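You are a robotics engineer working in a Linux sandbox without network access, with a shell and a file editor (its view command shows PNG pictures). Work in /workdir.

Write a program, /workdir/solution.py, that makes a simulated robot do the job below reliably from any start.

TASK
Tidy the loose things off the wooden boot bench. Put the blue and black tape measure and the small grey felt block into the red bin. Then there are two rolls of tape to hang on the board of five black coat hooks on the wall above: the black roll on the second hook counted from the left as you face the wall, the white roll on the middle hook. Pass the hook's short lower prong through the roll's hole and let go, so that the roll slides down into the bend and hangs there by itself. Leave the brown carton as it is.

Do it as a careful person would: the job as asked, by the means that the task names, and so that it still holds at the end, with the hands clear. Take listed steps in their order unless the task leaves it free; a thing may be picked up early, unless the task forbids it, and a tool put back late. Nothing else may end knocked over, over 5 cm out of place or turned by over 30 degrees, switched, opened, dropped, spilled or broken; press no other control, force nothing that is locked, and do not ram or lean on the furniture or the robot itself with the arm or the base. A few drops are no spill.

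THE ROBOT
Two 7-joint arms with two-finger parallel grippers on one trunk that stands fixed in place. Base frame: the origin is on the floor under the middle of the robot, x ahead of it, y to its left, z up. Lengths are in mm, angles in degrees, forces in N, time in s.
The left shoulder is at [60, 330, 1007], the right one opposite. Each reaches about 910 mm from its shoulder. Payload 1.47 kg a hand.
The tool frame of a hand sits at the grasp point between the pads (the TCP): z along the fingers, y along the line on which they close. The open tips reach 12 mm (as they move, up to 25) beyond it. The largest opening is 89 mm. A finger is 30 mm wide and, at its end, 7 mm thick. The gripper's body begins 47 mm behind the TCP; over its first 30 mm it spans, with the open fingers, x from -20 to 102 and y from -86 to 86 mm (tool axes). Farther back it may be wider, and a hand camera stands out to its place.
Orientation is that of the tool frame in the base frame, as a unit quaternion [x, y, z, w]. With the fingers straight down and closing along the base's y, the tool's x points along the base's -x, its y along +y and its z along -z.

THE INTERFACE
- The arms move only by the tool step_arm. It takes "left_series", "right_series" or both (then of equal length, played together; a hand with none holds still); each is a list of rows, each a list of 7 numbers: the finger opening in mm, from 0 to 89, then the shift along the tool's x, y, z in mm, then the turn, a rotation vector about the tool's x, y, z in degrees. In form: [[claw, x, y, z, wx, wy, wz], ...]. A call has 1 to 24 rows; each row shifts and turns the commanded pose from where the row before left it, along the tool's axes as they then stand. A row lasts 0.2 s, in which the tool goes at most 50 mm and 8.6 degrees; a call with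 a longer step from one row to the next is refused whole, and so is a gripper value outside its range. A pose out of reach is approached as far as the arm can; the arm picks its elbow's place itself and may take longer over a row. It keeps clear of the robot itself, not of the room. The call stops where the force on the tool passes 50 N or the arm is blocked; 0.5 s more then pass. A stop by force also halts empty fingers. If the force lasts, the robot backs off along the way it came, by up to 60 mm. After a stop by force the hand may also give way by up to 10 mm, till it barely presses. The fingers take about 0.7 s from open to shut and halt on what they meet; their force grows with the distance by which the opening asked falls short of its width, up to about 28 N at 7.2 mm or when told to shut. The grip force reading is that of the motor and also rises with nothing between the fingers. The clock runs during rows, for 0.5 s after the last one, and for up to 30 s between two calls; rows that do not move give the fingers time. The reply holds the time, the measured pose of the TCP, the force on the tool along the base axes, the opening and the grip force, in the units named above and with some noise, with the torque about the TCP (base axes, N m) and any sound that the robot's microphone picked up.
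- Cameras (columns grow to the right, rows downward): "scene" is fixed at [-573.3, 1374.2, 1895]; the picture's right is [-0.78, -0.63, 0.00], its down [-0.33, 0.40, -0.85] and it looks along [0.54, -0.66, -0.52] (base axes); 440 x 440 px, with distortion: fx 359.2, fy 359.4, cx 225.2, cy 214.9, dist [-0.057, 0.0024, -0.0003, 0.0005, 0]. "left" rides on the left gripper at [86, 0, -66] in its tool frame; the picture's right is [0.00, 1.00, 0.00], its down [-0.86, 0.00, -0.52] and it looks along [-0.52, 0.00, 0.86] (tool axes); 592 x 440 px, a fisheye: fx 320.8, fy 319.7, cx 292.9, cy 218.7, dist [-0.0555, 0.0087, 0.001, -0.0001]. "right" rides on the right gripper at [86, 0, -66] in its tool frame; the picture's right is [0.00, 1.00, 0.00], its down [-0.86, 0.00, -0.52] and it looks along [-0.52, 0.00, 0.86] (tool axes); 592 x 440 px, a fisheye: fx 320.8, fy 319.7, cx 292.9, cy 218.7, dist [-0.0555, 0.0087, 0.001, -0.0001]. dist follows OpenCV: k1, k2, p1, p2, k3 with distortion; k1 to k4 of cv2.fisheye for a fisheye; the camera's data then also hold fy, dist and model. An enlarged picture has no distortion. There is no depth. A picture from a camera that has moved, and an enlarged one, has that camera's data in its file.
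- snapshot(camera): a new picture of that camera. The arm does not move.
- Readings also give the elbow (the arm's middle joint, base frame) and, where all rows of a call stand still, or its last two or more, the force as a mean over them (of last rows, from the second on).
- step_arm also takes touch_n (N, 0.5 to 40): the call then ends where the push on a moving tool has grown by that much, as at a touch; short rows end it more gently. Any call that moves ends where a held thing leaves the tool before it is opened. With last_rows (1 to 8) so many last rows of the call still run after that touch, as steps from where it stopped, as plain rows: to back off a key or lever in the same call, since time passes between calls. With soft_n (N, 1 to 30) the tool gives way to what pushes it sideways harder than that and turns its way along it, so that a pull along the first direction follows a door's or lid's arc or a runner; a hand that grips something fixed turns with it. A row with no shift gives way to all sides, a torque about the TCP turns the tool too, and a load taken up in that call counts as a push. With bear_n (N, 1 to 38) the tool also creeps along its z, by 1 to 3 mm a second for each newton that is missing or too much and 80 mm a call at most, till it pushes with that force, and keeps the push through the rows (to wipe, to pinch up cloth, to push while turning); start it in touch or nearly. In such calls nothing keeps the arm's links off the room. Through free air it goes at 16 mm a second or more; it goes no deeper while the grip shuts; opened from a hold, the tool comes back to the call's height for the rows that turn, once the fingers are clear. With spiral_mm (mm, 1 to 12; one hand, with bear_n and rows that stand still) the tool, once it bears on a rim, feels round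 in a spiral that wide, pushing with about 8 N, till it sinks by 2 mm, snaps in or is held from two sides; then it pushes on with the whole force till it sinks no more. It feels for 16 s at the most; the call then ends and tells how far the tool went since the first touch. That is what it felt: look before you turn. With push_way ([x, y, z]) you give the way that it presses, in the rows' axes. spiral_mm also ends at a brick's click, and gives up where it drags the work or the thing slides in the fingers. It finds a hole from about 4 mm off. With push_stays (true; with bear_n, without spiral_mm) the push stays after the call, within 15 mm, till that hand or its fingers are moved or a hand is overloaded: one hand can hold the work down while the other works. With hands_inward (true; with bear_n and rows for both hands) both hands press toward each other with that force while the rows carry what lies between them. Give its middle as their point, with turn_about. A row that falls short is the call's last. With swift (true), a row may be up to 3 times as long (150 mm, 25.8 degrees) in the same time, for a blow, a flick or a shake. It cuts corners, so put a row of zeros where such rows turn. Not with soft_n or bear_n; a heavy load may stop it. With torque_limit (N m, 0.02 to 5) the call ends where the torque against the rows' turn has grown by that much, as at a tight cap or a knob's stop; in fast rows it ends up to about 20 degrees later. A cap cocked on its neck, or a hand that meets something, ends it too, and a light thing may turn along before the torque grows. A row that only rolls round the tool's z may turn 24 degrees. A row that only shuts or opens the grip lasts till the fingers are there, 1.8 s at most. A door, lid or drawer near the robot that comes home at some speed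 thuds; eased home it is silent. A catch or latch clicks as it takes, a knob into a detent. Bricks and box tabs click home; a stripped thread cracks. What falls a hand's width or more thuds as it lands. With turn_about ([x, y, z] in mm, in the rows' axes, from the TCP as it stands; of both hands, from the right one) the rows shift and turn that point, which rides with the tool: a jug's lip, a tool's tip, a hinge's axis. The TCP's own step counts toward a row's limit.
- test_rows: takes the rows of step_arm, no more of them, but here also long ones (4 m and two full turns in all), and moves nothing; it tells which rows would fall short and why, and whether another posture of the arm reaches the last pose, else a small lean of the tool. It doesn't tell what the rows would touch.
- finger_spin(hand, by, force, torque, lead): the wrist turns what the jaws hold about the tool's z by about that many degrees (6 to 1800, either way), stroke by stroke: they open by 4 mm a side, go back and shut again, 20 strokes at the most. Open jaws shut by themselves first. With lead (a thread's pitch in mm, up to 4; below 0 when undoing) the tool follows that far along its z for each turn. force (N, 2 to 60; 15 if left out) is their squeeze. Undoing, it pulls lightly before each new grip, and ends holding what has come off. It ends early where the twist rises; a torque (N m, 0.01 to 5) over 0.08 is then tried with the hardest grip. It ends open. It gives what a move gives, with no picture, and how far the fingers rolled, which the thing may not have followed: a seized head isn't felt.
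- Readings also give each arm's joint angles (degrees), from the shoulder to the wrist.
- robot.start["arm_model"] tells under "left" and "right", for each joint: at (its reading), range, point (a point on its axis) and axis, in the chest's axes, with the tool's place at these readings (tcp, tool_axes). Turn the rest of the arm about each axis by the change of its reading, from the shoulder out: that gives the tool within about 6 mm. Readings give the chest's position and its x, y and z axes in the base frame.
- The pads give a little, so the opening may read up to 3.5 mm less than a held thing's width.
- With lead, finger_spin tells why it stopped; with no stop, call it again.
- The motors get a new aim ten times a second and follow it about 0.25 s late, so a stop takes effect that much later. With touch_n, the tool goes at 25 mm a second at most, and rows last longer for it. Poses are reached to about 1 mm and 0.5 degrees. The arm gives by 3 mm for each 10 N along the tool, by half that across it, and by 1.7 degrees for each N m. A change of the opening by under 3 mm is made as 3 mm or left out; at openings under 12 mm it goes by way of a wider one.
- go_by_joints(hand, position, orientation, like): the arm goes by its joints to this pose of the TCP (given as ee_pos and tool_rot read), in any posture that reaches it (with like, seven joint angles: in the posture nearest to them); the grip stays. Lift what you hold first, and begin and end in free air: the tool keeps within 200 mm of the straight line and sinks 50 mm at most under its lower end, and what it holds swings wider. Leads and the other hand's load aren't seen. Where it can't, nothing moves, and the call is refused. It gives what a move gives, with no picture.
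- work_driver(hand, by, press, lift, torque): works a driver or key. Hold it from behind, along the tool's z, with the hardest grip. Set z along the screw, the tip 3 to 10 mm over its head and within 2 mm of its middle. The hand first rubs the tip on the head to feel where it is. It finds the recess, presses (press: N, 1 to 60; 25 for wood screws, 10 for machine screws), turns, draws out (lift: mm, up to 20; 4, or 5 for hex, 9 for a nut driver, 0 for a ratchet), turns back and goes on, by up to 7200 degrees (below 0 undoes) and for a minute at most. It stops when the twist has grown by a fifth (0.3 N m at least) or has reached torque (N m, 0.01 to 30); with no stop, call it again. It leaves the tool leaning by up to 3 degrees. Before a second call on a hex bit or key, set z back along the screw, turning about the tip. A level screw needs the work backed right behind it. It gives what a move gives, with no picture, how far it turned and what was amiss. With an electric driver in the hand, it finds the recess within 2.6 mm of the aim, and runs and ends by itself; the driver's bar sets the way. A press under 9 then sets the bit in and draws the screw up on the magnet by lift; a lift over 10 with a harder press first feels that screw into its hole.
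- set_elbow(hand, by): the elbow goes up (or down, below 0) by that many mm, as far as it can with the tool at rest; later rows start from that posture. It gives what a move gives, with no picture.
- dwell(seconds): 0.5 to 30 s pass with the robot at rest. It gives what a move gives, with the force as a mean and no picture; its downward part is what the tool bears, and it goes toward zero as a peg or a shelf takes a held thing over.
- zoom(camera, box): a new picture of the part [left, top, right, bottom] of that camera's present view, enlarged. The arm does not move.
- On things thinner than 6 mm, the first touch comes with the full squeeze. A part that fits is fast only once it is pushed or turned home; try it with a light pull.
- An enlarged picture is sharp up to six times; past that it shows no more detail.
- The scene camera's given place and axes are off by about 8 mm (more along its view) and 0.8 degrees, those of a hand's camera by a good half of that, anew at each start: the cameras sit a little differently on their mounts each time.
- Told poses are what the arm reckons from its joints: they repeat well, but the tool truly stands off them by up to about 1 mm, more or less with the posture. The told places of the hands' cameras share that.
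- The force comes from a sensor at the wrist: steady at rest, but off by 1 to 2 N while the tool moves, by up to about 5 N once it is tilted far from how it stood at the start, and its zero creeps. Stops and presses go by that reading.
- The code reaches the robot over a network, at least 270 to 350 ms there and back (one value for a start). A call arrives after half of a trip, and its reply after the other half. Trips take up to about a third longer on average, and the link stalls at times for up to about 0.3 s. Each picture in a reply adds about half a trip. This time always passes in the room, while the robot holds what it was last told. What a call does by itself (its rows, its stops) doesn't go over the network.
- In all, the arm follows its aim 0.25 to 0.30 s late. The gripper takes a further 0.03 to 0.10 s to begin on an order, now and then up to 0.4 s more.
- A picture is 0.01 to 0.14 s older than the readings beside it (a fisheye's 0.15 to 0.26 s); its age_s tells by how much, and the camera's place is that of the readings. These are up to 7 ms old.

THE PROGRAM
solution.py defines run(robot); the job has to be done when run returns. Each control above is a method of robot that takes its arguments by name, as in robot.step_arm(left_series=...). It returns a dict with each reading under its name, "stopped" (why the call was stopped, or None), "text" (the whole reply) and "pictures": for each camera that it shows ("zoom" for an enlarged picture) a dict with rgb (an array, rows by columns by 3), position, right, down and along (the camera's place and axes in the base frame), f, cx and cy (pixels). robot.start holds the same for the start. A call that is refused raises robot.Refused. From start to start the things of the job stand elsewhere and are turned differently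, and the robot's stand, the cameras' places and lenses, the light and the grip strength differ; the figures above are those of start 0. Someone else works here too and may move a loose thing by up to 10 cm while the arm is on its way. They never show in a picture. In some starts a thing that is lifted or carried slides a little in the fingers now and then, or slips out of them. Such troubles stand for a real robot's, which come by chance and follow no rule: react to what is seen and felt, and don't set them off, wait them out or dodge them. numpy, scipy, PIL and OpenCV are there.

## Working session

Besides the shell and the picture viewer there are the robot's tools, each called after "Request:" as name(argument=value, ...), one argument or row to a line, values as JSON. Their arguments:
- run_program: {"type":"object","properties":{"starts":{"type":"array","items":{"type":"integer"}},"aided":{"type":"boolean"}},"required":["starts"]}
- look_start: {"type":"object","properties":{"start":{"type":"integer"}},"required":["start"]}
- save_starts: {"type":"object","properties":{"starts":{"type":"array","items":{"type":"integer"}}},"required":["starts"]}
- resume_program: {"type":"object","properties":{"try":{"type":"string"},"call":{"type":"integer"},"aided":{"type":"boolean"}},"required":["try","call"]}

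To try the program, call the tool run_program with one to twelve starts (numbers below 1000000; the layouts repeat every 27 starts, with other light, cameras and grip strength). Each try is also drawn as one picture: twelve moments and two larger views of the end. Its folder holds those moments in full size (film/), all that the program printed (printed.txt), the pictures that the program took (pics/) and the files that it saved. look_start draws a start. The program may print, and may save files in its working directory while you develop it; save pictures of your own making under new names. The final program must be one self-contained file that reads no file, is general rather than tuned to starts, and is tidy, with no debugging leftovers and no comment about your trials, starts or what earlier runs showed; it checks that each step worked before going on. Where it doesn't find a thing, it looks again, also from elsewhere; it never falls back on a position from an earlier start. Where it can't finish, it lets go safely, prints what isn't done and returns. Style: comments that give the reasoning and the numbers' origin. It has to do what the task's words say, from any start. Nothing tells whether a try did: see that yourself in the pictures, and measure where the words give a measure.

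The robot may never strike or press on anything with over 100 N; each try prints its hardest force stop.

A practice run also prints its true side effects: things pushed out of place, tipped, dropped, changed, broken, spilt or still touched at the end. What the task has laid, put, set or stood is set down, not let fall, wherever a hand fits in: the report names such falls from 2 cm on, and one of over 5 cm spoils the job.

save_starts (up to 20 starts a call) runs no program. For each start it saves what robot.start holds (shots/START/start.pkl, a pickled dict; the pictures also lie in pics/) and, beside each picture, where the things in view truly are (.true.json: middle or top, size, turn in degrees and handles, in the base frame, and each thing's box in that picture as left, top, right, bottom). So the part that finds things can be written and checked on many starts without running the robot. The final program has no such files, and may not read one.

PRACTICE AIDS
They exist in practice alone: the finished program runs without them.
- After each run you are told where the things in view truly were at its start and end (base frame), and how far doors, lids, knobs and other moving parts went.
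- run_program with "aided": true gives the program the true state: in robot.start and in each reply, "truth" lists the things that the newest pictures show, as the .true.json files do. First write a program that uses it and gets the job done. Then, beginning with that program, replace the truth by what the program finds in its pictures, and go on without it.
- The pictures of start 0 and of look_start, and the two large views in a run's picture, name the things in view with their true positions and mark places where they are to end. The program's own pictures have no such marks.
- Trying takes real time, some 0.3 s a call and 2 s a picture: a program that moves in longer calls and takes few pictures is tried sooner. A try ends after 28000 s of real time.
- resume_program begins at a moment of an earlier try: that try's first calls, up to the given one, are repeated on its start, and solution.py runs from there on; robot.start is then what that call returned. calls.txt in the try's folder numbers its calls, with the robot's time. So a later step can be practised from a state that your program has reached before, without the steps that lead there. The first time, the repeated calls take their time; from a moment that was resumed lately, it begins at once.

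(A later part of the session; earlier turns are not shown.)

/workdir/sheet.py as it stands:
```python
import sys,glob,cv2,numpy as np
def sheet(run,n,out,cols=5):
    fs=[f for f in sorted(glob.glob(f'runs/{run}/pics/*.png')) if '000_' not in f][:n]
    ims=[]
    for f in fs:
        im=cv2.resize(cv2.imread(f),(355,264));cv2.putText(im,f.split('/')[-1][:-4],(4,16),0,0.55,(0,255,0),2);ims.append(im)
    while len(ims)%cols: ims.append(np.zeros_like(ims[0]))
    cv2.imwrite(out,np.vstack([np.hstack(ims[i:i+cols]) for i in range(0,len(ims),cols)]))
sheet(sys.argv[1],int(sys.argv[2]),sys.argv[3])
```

View /workdir/view/s16.png

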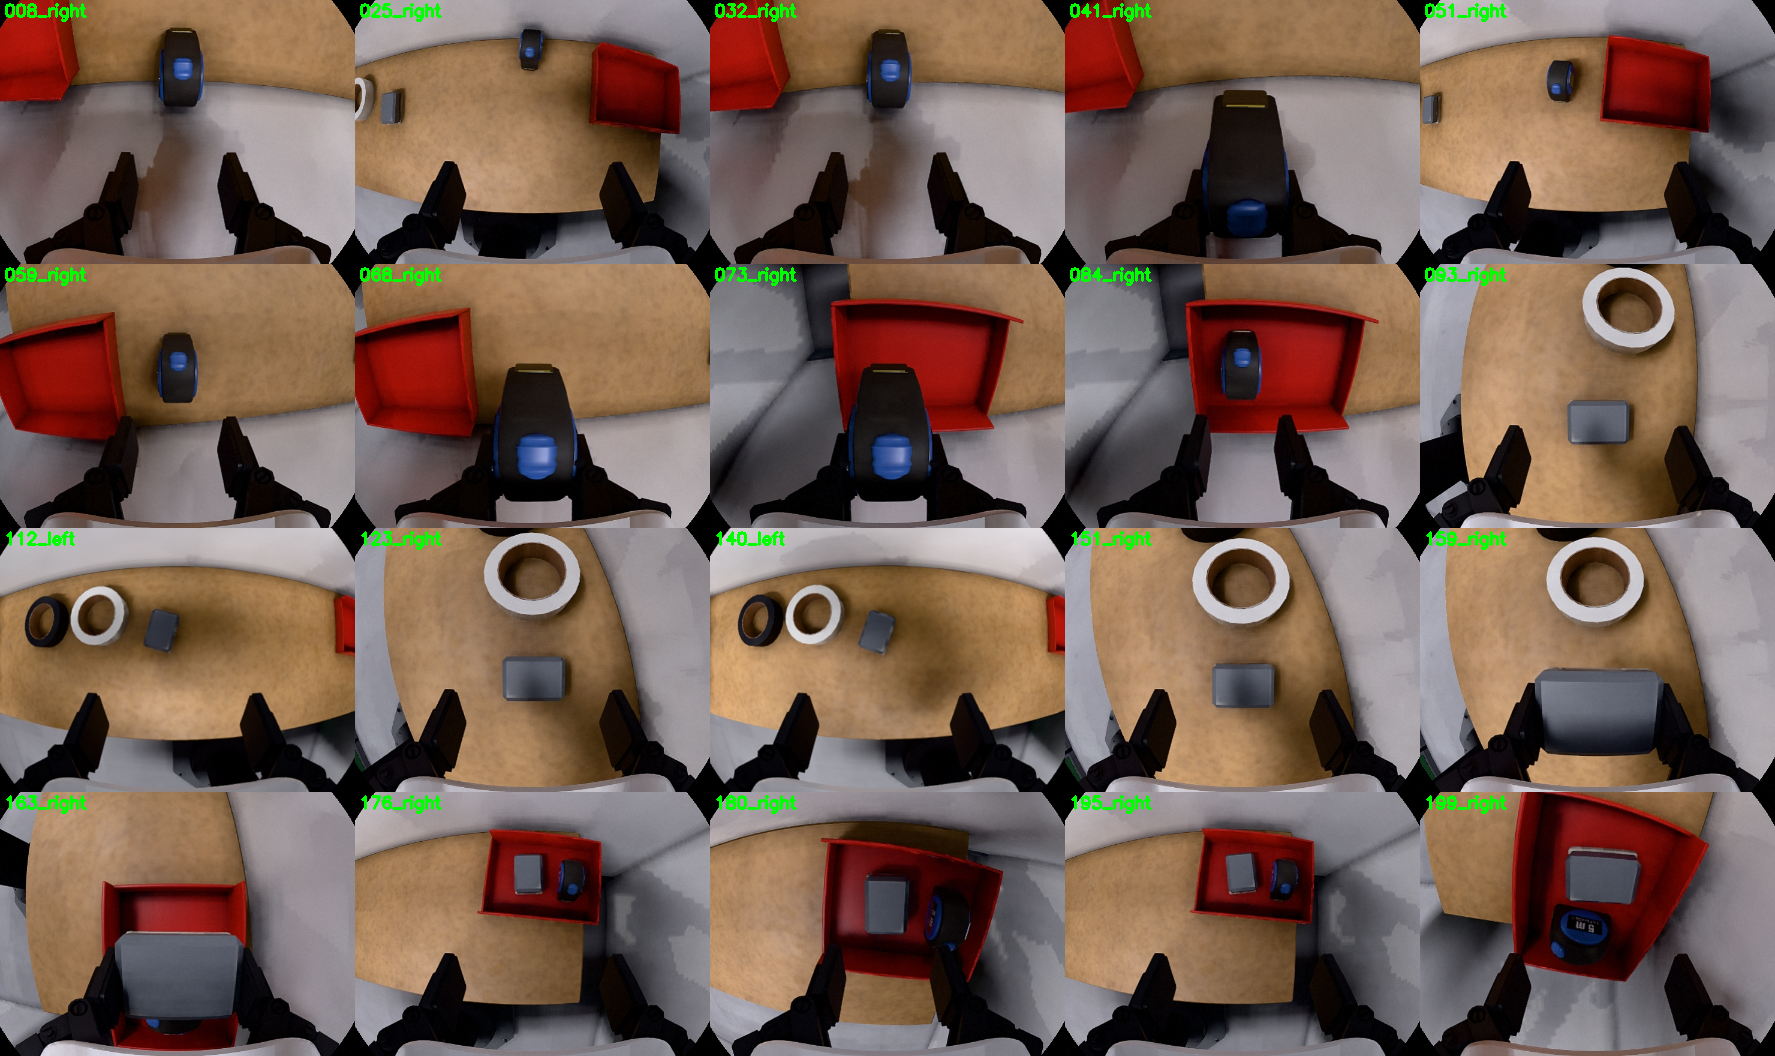

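View /workdir/view/s22.png

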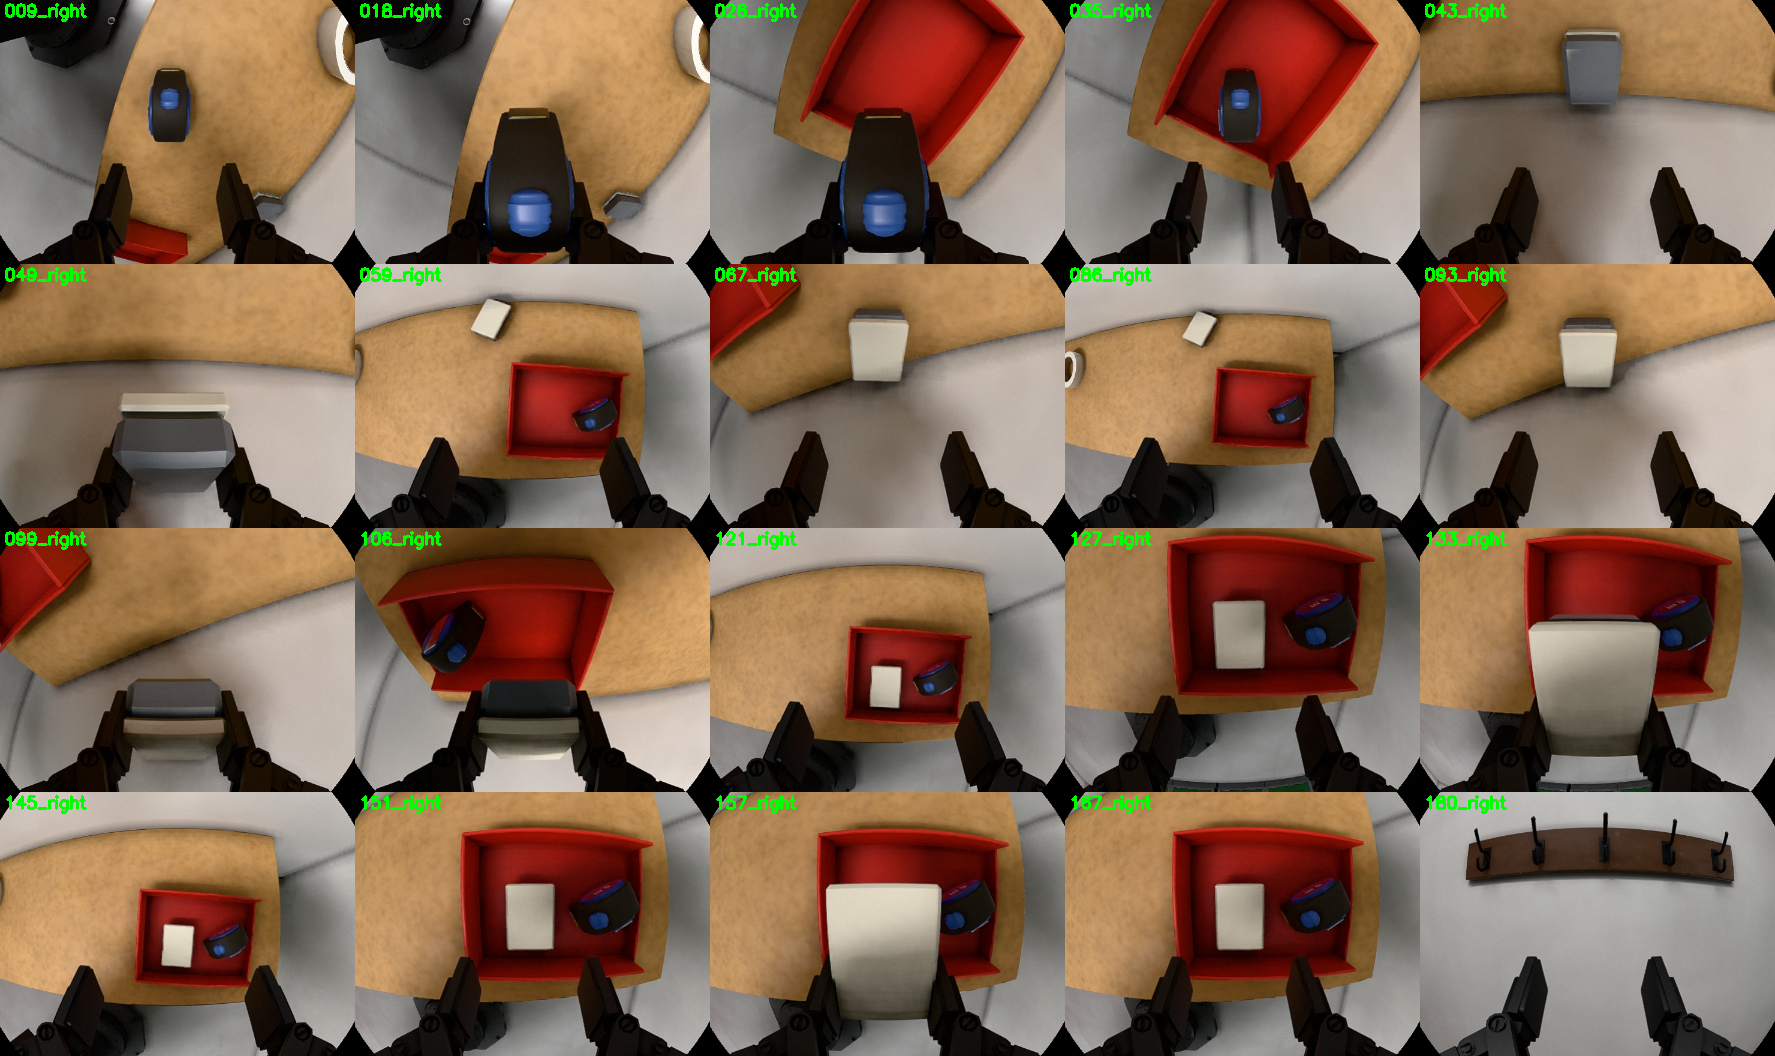

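View /workdir/view/s0923.png

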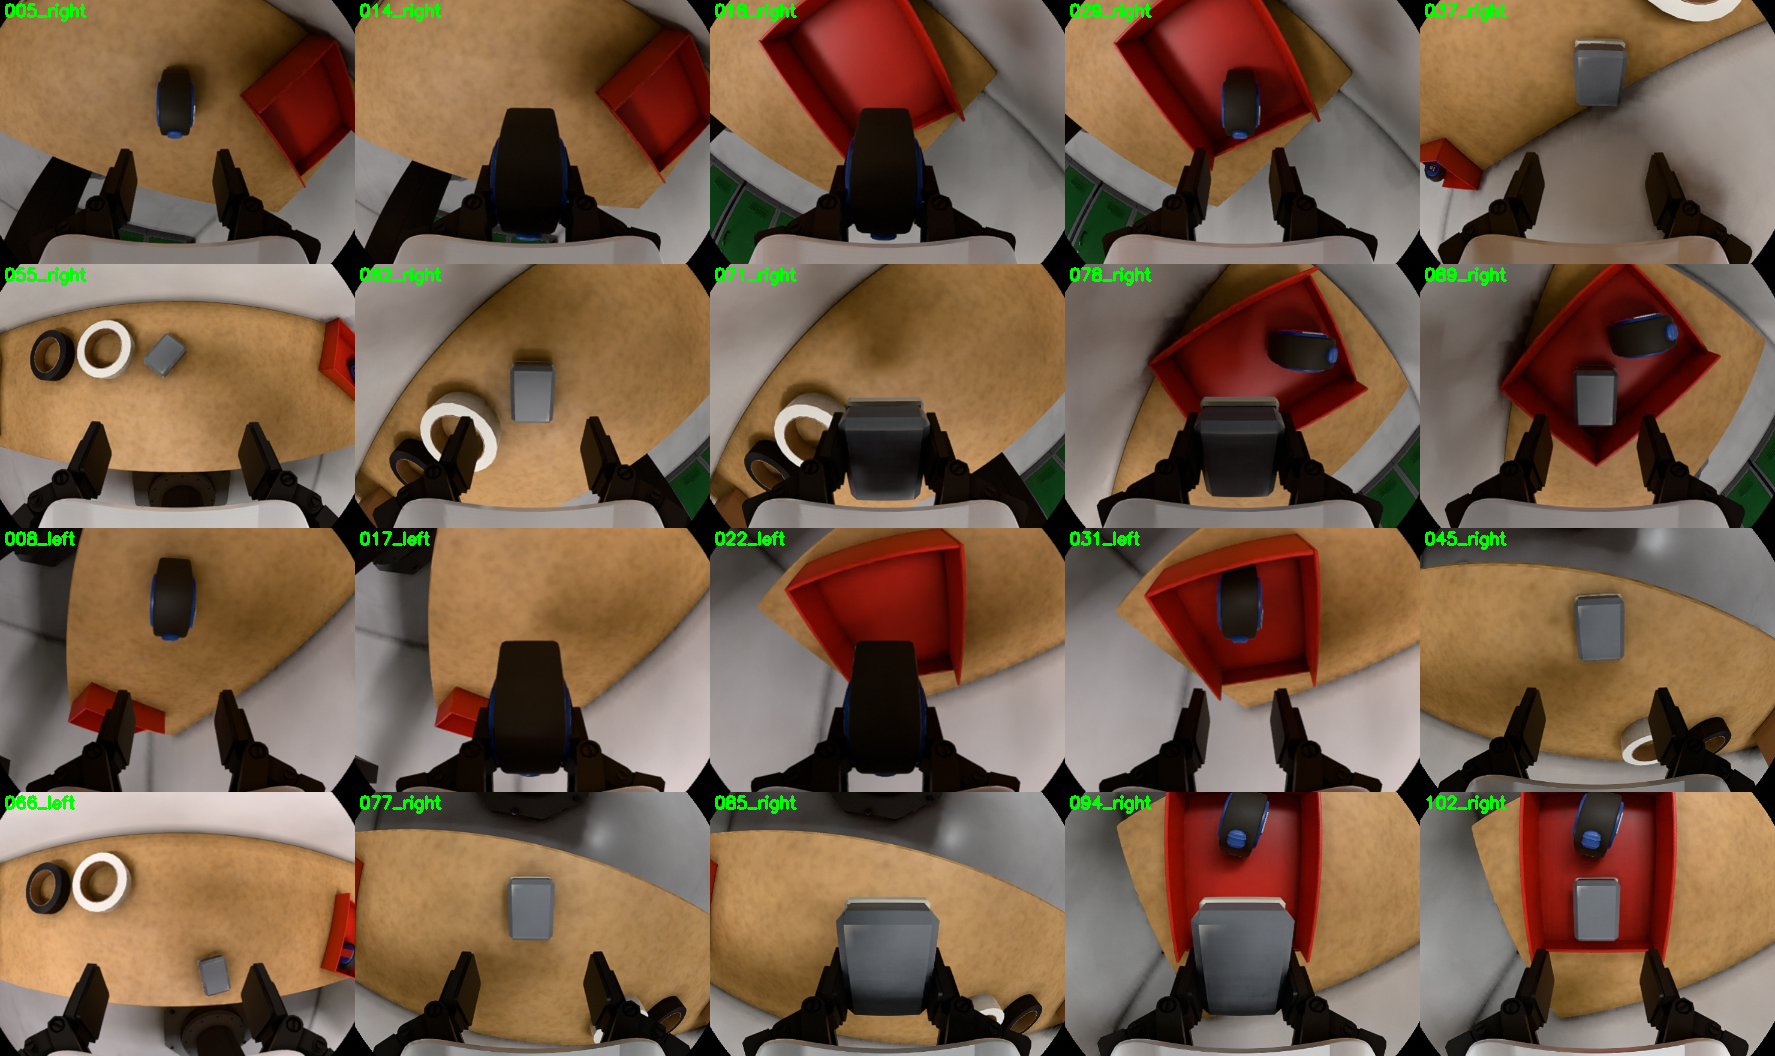

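Request:
run_program(
  starts=[270001,270002,270003,270004,270006,270007,270008,270010],
)

```text
start 270001: the program ran to its end; ended at 376 s after 200 calls; force stops 0; side effects: none; picture: runs/049_start270001/film.png
truly, at the start (base frame, mm): tape measure middle [421.0, -97.0, 493.0], turned -38.0 degrees; parts bin middle [477.0, -421.0, 490.0], turned -112.0 degrees; felt block middle [459.0, 41.0, 477.0], turned 88.0 degrees; tape roll middle [590.0, 250.0, 480.0], turned -90.0 degrees; second coat hooks hook top [645.0, 240.0, 1568.0], turned -90.0 degrees; tape roll middle [590.0, 110.0, 480.0], turned -90.0 degrees; third coat hooks hook top [645.0, 100.0, 1568.0], turned -90.0 degrees
truly, at the end (base frame, mm): tape measure middle [524.0, -442.0, 497.0], turned -37.0 degrees; parts bin middle [477.0, -421.0, 490.0], turned -112.0 degrees; felt block middle [449.0, -393.0, 481.0], turned 113.0 degrees; tape roll middle [645.0, 240.0, 1498.0], turned -90.0 degrees; second coat hooks hook top [645.0, 240.0, 1568.0], turned -90.0 degrees; tape roll middle [645.0, 100.0, 1498.0], turned -90.0 degrees; third coat hooks hook top [645.0, 100.0, 1568.0], turned -90.0 degrees
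Done.

start 270002: the program ran to its end; ended at 351 s after 193 calls; force stops 0; side effects: none; picture: runs/049_start270002/film.png
truly, at the start (base frame, mm): tape measure middle [500.0, -44.0, 493.0], turned -3.0 degrees; parts bin middle [532.0, -429.0, 490.0], turned 72.0 degrees; felt block middle [506.0, -167.0, 477.0], turned -104.0 degrees; tape roll middle [590.0, 350.0, 480.0], turned -90.0 degrees; second coat hooks hook top [645.0, 340.0, 1568.0], turned -90.0 degrees; tape roll middle [590.0, 210.0, 480.0], turned -90.0 degrees; third coat hooks hook top [645.0, 200.0, 1568.0], turned -90.0 degrees
truly, at the end (base frame, mm): tape measure middle [573.0, -443.0, 497.0], turned -2.0 degrees; parts bin middle [532.0, -429.0, 490.0], turned 72.0 degrees; felt block middle [507.0, -421.0, 481.0], turned -107.0 degrees; tape roll middle [646.0, 339.0, 1498.0], turned -90.0 degrees; second coat hooks hook top [645.0, 340.0, 1568.0], turned -90.0 degrees; tape roll middle [646.0, 200.0, 1498.0], turned -90.0 degrees; third coat hooks hook top [645.0, 200.0, 1568.0], turned -90.0 degrees
Done.

start 270003: the program ran to its end; ended at 450 s after 248 calls; force stops 0; side effects: none; picture: runs/049_start270003/film.png
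truly, at the start (base frame, mm): tape measure middle [453.0, -124.0, 493.0], turned 53.0 degrees; parts bin middle [453.0, -433.0, 490.0], turned -118.0 degrees; felt block middle [643.0, -70.0, 477.0], turned -65.0 degrees; tape roll middle [590.0, 350.0, 480.0], turned -90.0 degrees; second coat hooks hook top [645.0, 340.0, 1568.0], turned -90.0 degrees; tape roll middle [590.0, 210.0, 480.0], turned -90.0 degrees; third coat hooks hook top [645.0, 200.0, 1568.0], turned -90.0 degrees
truly, at the end (base frame, mm): tape measure middle [498.0, -456.0, 497.0], turned 62.0 degrees; parts bin middle [453.0, -433.0, 490.0], turned -118.0 degrees; felt block middle [442.0, -428.0, 481.0], turned -29.0 degrees; tape roll middle [645.0, 340.0, 1498.0], turned -90.0 degrees; second coat hooks hook top [645.0, 340.0, 1568.0], turned -90.0 degrees; tape roll middle [645.0, 200.0, 1498.0], turned -90.0 degrees; third coat hooks hook top [645.0, 200.0, 1568.0], turned -90.0 degrees
Setback: the tape measure slipped out of the fingers.
Setback: the hand touched something on its way down to the felt block.
Done.

start 270004: the program ran to its end; ended at 341 s after 196 calls; force stops 0; side effects: none; picture: runs/049_start270004/film.png
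truly, at the start (base frame, mm): tape measure middle [368.0, -155.0, 493.0], turned 113.0 degrees; parts bin middle [468.0, -409.0, 490.0], turned -62.0 degrees; felt block middle [372.0, 31.0, 477.0], turned -96.0 degrees; tape roll middle [540.0, 400.0, 480.0], turned -90.0 degrees; second coat hooks hook top [595.0, 390.0, 1568.0], turned -90.0 degrees; tape roll middle [540.0, 260.0, 480.0], turned -90.0 degrees; third coat hooks hook top [595.0, 250.0, 1568.0], turned -90.0 degrees
truly, at the end (base frame, mm): tape measure middle [428.0, -432.0, 497.0], turned 118.0 degrees; parts bin middle [468.0, -409.0, 490.0], turned -62.0 degrees; felt block middle [502.0, -393.0, 481.0], turned -122.0 degrees; tape roll middle [594.0, 390.0, 1498.0], turned -91.0 degrees; second coat hooks hook top [595.0, 390.0, 1568.0], turned -90.0 degrees; tape roll middle [595.0, 250.0, 1498.0], turned -90.0 degrees; third coat hooks hook top [595.0, 250.0, 1568.0], turned -90.0 degrees
Done.

start 270006: the program ran to its end; ended at 365 s after 198 calls; force stops 0; side effects: none; picture: runs/049_start270006/film.png
truly, at the start (base frame, mm): tape measure middle [569.0, -140.0, 493.0], turned 77.0 degrees; parts bin middle [554.0, -419.0, 490.0], turned 111.0 degrees; felt block middle [573.0, 96.0, 477.0], turned -82.0 degrees; tape roll middle [590.0, 350.0, 480.0], turned -90.0 degrees; second coat hooks hook top [645.0, 340.0, 1568.0], turned -90.0 degrees; tape roll middle [590.0, 210.0, 480.0], turned -90.0 degrees; third coat hooks hook top [645.0, 200.0, 1568.0], turned -90.0 degrees
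truly, at the end (base frame, mm): tape measure middle [507.0, -435.0, 497.0], turned 81.0 degrees; parts bin middle [554.0, -419.0, 490.0], turned 111.0 degrees; felt block middle [593.0, -421.0, 481.0], turned -83.0 degrees; tape roll middle [644.0, 340.0, 1498.0], turned -90.0 degrees; second coat hooks hook top [645.0, 340.0, 1568.0], turned -90.0 degrees; tape roll middle [644.0, 200.0, 1498.0], turned -90.0 degrees; third coat hooks hook top [645.0, 200.0, 1568.0], turned -90.0 degrees
Done.

start 270007: the program ran to its end; ended at 338 s after 195 calls; force stops 0; side effects: none; picture: runs/049_start270007/film.png
truly, at the start (base frame, mm): tape measure middle [596.0, -107.0, 493.0], turned -70.0 degrees; parts bin middle [577.0, -345.0, 490.0], turned -86.0 degrees; felt block middle [422.0, -43.0, 477.0], turned -113.0 degrees; tape roll middle [590.0, 400.0, 480.0], turned -90.0 degrees; second coat hooks hook top [645.0, 390.0, 1568.0], turned -90.0 degrees; tape roll middle [590.0, 260.0, 480.0], turned -90.0 degrees; third coat hooks hook top [645.0, 250.0, 1568.0], turned -90.0 degrees
truly, at the end (base frame, mm): tape measure middle [529.0, -349.0, 497.0], turned -86.0 degrees; parts bin middle [577.0, -345.0, 490.0], turned -86.0 degrees; felt block middle [613.0, -329.0, 481.0], turned -130.0 degrees; tape roll middle [645.0, 389.0, 1498.0], turned -90.0 degrees; second coat hooks hook top [645.0, 390.0, 1568.0], turned -90.0 degrees; tape roll middle [644.0, 250.0, 1498.0], turned -91.0 degrees; third coat hooks hook top [645.0, 250.0, 1568.0], turned -90.0 degrees
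Done.

start 270008: the program ran to its end; ended at 352 s after 194 calls; force stops 0; side effects: none; picture: runs/049_start270008/film.png
truly, at the start (base frame, mm): tape measure middle [406.0, -22.0, 493.0], turned -68.0 degrees; parts bin middle [562.0, -342.0, 490.0], turned -38.0 degrees; felt block middle [566.0, 75.0, 477.0], turned -93.0 degrees; tape roll middle [590.0, 350.0, 480.0], turned -90.0 degrees; second coat hooks hook top [645.0, 340.0, 1568.0], turned -90.0 degrees; tape roll middle [590.0, 210.0, 480.0], turned -90.0 degrees; third coat hooks hook top [645.0, 200.0, 1568.0], turned -90.0 degrees
truly, at the end (base frame, mm): tape measure middle [533.0, -378.0, 497.0], turned -98.0 degrees; parts bin middle [562.0, -342.0, 490.0], turned -38.0 degrees; felt block middle [593.0, -303.0, 481.0], turned -128.0 degrees; tape roll middle [646.0, 340.0, 1498.0], turned -90.0 degrees; second coat hooks hook top [645.0, 340.0, 1568.0], turned -90.0 degrees; tape roll middle [645.0, 200.0, 1498.0], turned -90.0 degrees; third coat hooks hook top [645.0, 200.0, 1568.0], turned -90.0 degrees
Done.

start 270010: the program ran to its end; ended at 340 s after 193 calls; force stops 0; side effects: none; picture: runs/049_start270010/film.png
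truly, at the start (base frame, mm): tape measure middle [371.0, 73.0, 493.0], turned 4.0 degrees; parts bin middle [617.0, -106.0, 490.0], turned 177.0 degrees; felt block middle [538.0, 76.0, 477.0], turned 158.0 degrees; tape roll middle [590.0, 400.0, 480.0], turned -90.0 degrees; second coat hooks hook top [645.0, 390.0, 1568.0], turned -90.0 degrees; tape roll middle [590.0, 260.0, 480.0], turned -90.0 degrees; third coat hooks hook top [645.0, 250.0, 1568.0], turned -90.0 degrees
truly, at the end (base frame, mm): tape measure middle [615.0, -154.0, 497.0], turned -3.0 degrees; parts bin middle [617.0, -106.0, 490.0], turned 177.0 degrees; felt block middle [621.0, -83.0, 481.0], turned 132.0 degrees; tape roll middle [645.0, 390.0, 1498.0], turned -90.0 degrees; second coat hooks hook top [645.0, 390.0, 1568.0], turned -90.0 degrees; tape roll middle [646.0, 251.0, 1498.0], turned -90.0 degrees; third coat hooks hook top [645.0, 250.0, 1568.0], turned -90.0 degrees
Done.
```

Request:
run_program(
  starts=[270013,270014,270018,270019,270020,270021,270025],
)

```text
start 270013: the program ran to its end; ended at 338 s after 191 calls; force stops 0; side effects: none; picture: runs/050_start270013/film.png
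truly, at the start (base frame, mm): tape measure middle [611.0, -118.0, 493.0], turned 175.0 degrees; parts bin middle [629.0, -390.0, 490.0], turned 169.0 degrees; felt block middle [479.0, 142.0, 477.0], turned -96.0 degrees; tape roll middle [640.0, 400.0, 480.0], turned -90.0 degrees; second coat hooks hook top [695.0, 390.0, 1568.0], turned -90.0 degrees; tape roll middle [640.0, 260.0, 480.0], turned -90.0 degrees; third coat hooks hook top [695.0, 250.0, 1568.0], turned -90.0 degrees
truly, at the end (base frame, mm): tape measure middle [619.0, -438.0, 497.0], turned 169.0 degrees; parts bin middle [629.0, -390.0, 490.0], turned 169.0 degrees; felt block middle [630.0, -377.0, 481.0], turned -100.0 degrees; tape roll middle [695.0, 390.0, 1498.0], turned -90.0 degrees; second coat hooks hook top [695.0, 390.0, 1568.0], turned -90.0 degrees; tape roll middle [695.0, 250.0, 1498.0], turned -90.0 degrees; third coat hooks hook top [695.0, 250.0, 1568.0], turned -90.0 degrees
Done.

start 270014: the program ran to its end; ended at 363 s after 201 calls; force stops 0; side effects: none; picture: runs/050_start270014/film.png
truly, at the start (base frame, mm): tape measure middle [586.0, -117.0, 493.0], turned -154.0 degrees; parts bin middle [517.0, -292.0, 490.0], turned 3.0 degrees; felt block middle [455.0, 122.0, 477.0], turned 27.0 degrees; tape roll middle [640.0, 400.0, 480.0], turned -90.0 degrees; second coat hooks hook top [695.0, 390.0, 1568.0], turned -90.0 degrees; tape roll middle [640.0, 260.0, 480.0], turned -90.0 degrees; third coat hooks hook top [695.0, 250.0, 1568.0], turned -90.0 degrees
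truly, at the end (base frame, mm): tape measure middle [518.0, -344.0, 497.0], turned -177.0 degrees; parts bin middle [517.0, -292.0, 490.0], turned 3.0 degrees; felt block middle [516.0, -267.0, 481.0], turned 63.0 degrees; tape roll middle [696.0, 390.0, 1498.0], turned -90.0 degrees; second coat hooks hook top [695.0, 390.0, 1568.0], turned -90.0 degrees; tape roll middle [695.0, 250.0, 1498.0], turned -90.0 degrees; third coat hooks hook top [695.0, 250.0, 1568.0], turned -90.0 degrees
Done.

start 270018: the program ran to its end; ended at 321 s after 190 calls; force stops 0; side effects: none; picture: runs/050_start270018/film.png
truly, at the start (base frame, mm): tape measure middle [533.0, -201.0, 493.0], turned 119.0 degrees; parts bin middle [529.0, -380.0, 490.0], turned 161.0 degrees; felt block middle [462.0, -53.0, 477.0], turned -158.0 degrees; tape roll middle [540.0, 300.0, 480.0], turned -90.0 degrees; second coat hooks hook top [595.0, 290.0, 1568.0], turned -90.0 degrees; tape roll middle [540.0, 160.0, 480.0], turned -90.0 degrees; third coat hooks hook top [595.0, 150.0, 1568.0], turned -90.0 degrees
truly, at the end (base frame, mm): tape measure middle [511.0, -426.0, 497.0], turned 102.0 degrees; parts bin middle [529.0, -380.0, 490.0], turned 161.0 degrees; felt block middle [543.0, -342.0, 481.0], turned -139.0 degrees; tape roll middle [596.0, 290.0, 1498.0], turned -90.0 degrees; second coat hooks hook top [595.0, 290.0, 1568.0], turned -90.0 degrees; tape roll middle [596.0, 150.0, 1498.0], turned -90.0 degrees; third coat hooks hook top [595.0, 150.0, 1568.0], turned -90.0 degrees
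Done.

start 270019: the program ran to its end; ended at 334 s after 186 calls; force stops 0; side effects: none; picture: runs/050_start270019/film.png
truly, at the start (base frame, mm): tape measure middle [392.0, 24.0, 493.0], turned 52.0 degrees; parts bin middle [521.0, -463.0, 490.0], turned -131.0 degrees; felt block middle [547.0, -13.0, 477.0], turned 95.0 degrees; tape roll middle [590.0, 350.0, 480.0], turned -90.0 degrees; second coat hooks hook top [645.0, 340.0, 1568.0], turned -90.0 degrees; tape roll middle [590.0, 210.0, 480.0], turned -90.0 degrees; third coat hooks hook top [645.0, 200.0, 1568.0], turned -90.0 degrees
truly, at the end (base frame, mm): tape measure middle [555.0, -494.0, 497.0], turned 49.0 degrees; parts bin middle [521.0, -463.0, 490.0], turned -131.0 degrees; felt block middle [491.0, -442.0, 481.0], turned 109.0 degrees; tape roll middle [644.0, 339.0, 1498.0], turned -90.0 degrees; second coat hooks hook top [645.0, 340.0, 1568.0], turned -90.0 degrees; tape roll middle [644.0, 200.0, 1498.0], turned -90.0 degrees; third coat hooks hook top [645.0, 200.0, 1568.0], turned -90.0 degrees
Done.

start 270020: the program ran to its end; ended at 427 s after 234 calls; force stops 0; side effects: none; picture: runs/050_start270020/film.png
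truly, at the start (base frame, mm): tape measure middle [558.0, -144.0, 493.0], turned 149.0 degrees; parts bin middle [454.0, -382.0, 490.0], turned 43.0 degrees; felt block middle [385.0, -101.0, 477.0], turned 109.0 degrees; tape roll middle [590.0, 300.0, 480.0], turned -90.0 degrees; second coat hooks hook top [645.0, 290.0, 1568.0], turned -90.0 degrees; tape roll middle [590.0, 160.0, 480.0], turned -90.0 degrees; third coat hooks hook top [645.0, 150.0, 1568.0], turned -90.0 degrees
truly, at the end (base frame, mm): tape measure middle [482.0, -410.0, 480.0], turned 134.0 degrees; parts bin middle [454.0, -382.0, 490.0], turned 43.0 degrees; felt block middle [421.0, -346.0, 481.0], turned 134.0 degrees; tape roll middle [645.0, 289.0, 1498.0], turned -90.0 degrees; second coat hooks hook top [645.0, 290.0, 1568.0], turned -90.0 degrees; tape roll middle [644.0, 150.0, 1498.0], turned -90.0 degrees; third coat hooks hook top [645.0, 150.0, 1568.0], turned -90.0 degrees
Setback: the tape measure slipped out of the fingers.
Setback: the fingers shut to 0 mm on the tape measure.
Done.

start 270021: the program ran to its end; ended at 394 s after 220 calls; force stops 0; side effects: none; picture: runs/050_start270021/film.png
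truly, at the start (base frame, mm): tape measure middle [372.0, -139.0, 493.0], turned 157.0 degrees; parts bin middle [419.0, -349.0, 490.0], turned 113.0 degrees; felt block middle [592.0, -132.0, 477.0], turned -120.0 degrees; tape roll middle [540.0, 300.0, 480.0], turned -90.0 degrees; second coat hooks hook top [595.0, 290.0, 1568.0], turned -90.0 degrees; tape roll middle [540.0, 160.0, 480.0], turned -90.0 degrees; third coat hooks hook top [595.0, 150.0, 1568.0], turned -90.0 degrees
truly, at the end (base frame, mm): tape measure middle [372.0, -368.0, 497.0], turned 173.0 degrees; parts bin middle [419.0, -349.0, 490.0], turned 113.0 degrees; felt block middle [455.0, -336.0, 481.0], turned -128.0 degrees; tape roll middle [595.0, 290.0, 1498.0], turned -90.0 degrees; second coat hooks hook top [595.0, 290.0, 1568.0], turned -90.0 degrees; tape roll middle [596.0, 150.0, 1498.0], turned -90.0 degrees; third coat hooks hook top [595.0, 150.0, 1568.0], turned -90.0 degrees
Setback: the felt block slipped out of the fingers.
Done.

start 270025: the program ran to its end; ended at 413 s after 221 calls; force stops 0; side effects: none; picture: runs/050_start270025/film.png
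truly, at the start (base frame, mm): tape measure middle [613.0, -24.0, 493.0], turned -164.0 degrees; parts bin middle [542.0, -333.0, 490.0], turned -64.0 degrees; felt block middle [444.0, 189.0, 477.0], turned 136.0 degrees; tape roll middle [590.0, 350.0, 480.0], turned -90.0 degrees; second coat hooks hook top [645.0, 340.0, 1568.0], turned -90.0 degrees; tape roll middle [590.0, 210.0, 480.0], turned -90.0 degrees; third coat hooks hook top [645.0, 200.0, 1568.0], turned -90.0 degrees
truly, at the end (base frame, mm): tape measure middle [496.0, -353.0, 497.0], turned -168.0 degrees; parts bin middle [542.0, -333.0, 490.0], turned -64.0 degrees; felt block middle [582.0, -330.0, 481.0], turned 161.0 degrees; tape roll middle [645.0, 340.0, 1498.0], turned -90.0 degrees; second coat hooks hook top [645.0, 340.0, 1568.0], turned -90.0 degrees; tape roll middle [644.0, 200.0, 1498.0], turned -91.0 degrees; third coat hooks hook top [645.0, 200.0, 1568.0], turned -90.0 degrees
Setback: the tape measure slipped out of the fingers.
Done.
```

```bash
cd /workdir && python sheet.py 049_start270003 15 view/s03.png; python sheet.py 050_start270020 15 view/s20.png; python sheet.py 050_start270021 10 view/s21.png;  python sheet.py 050_start270025 10 view/s25.png; python sheet.py 048_start270012 10 view/s12.png; python -c "
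import cv2,numpy as np
cv2.imwrite('view/sA.png',np.vstack([cv2.imread('view/s03.png'),cv2.imread('view/s20.png')]))
cv2.imwrite('view/sB.png',np.vstack([cv2.imread('view/s%s.png'%k) for k in ('21','25','12')]))"
cmp solution.py final_048.py && cmp solution.py runs/050_start270025/solution.py && echo "file = the one tried"
grep -n -i "open(\|pickle\|truth\|debug\|TODO\|trial\|start [0-9]" solution.py; python -m pyflakes solution.py 2>&1 | head; awk 'length>120' solution.py | wc -l
echo; cat runs/0{48,49,50}_*/printed.txt | sort | uniq -c; echo; grep -l slipped runs/0{48,49,50}_*/printed.txt; grep -l Setback runs/0{48,49,50}_*/printed.txt | wc -l
```

```text
file = the one tried
python3.13: No module named pyflakes
0

     27 Done.
      9 Setback: the felt block slipped out of the fingers.
      2 Setback: the fingers shut to 0 mm on the felt block.
      1 Setback: the fingers shut to 0 mm on the tape measure.
      1 Setback: the fingers shut to 50 mm on the felt block.
      1 Setback: the hand touched something on its way down to the felt block.
      5 Setback: the tape measure slipped out of the fingers.

runs/048_start270012/printed.txt
runs/048_start270016/printed.txt
runs/048_start270022/printed.txt
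runs/049_start270003/printed.txt
runs/050_start270020/printed.txt
runs/050_start270021/printed.txt
runs/050_start270025/printed.txt
9
```

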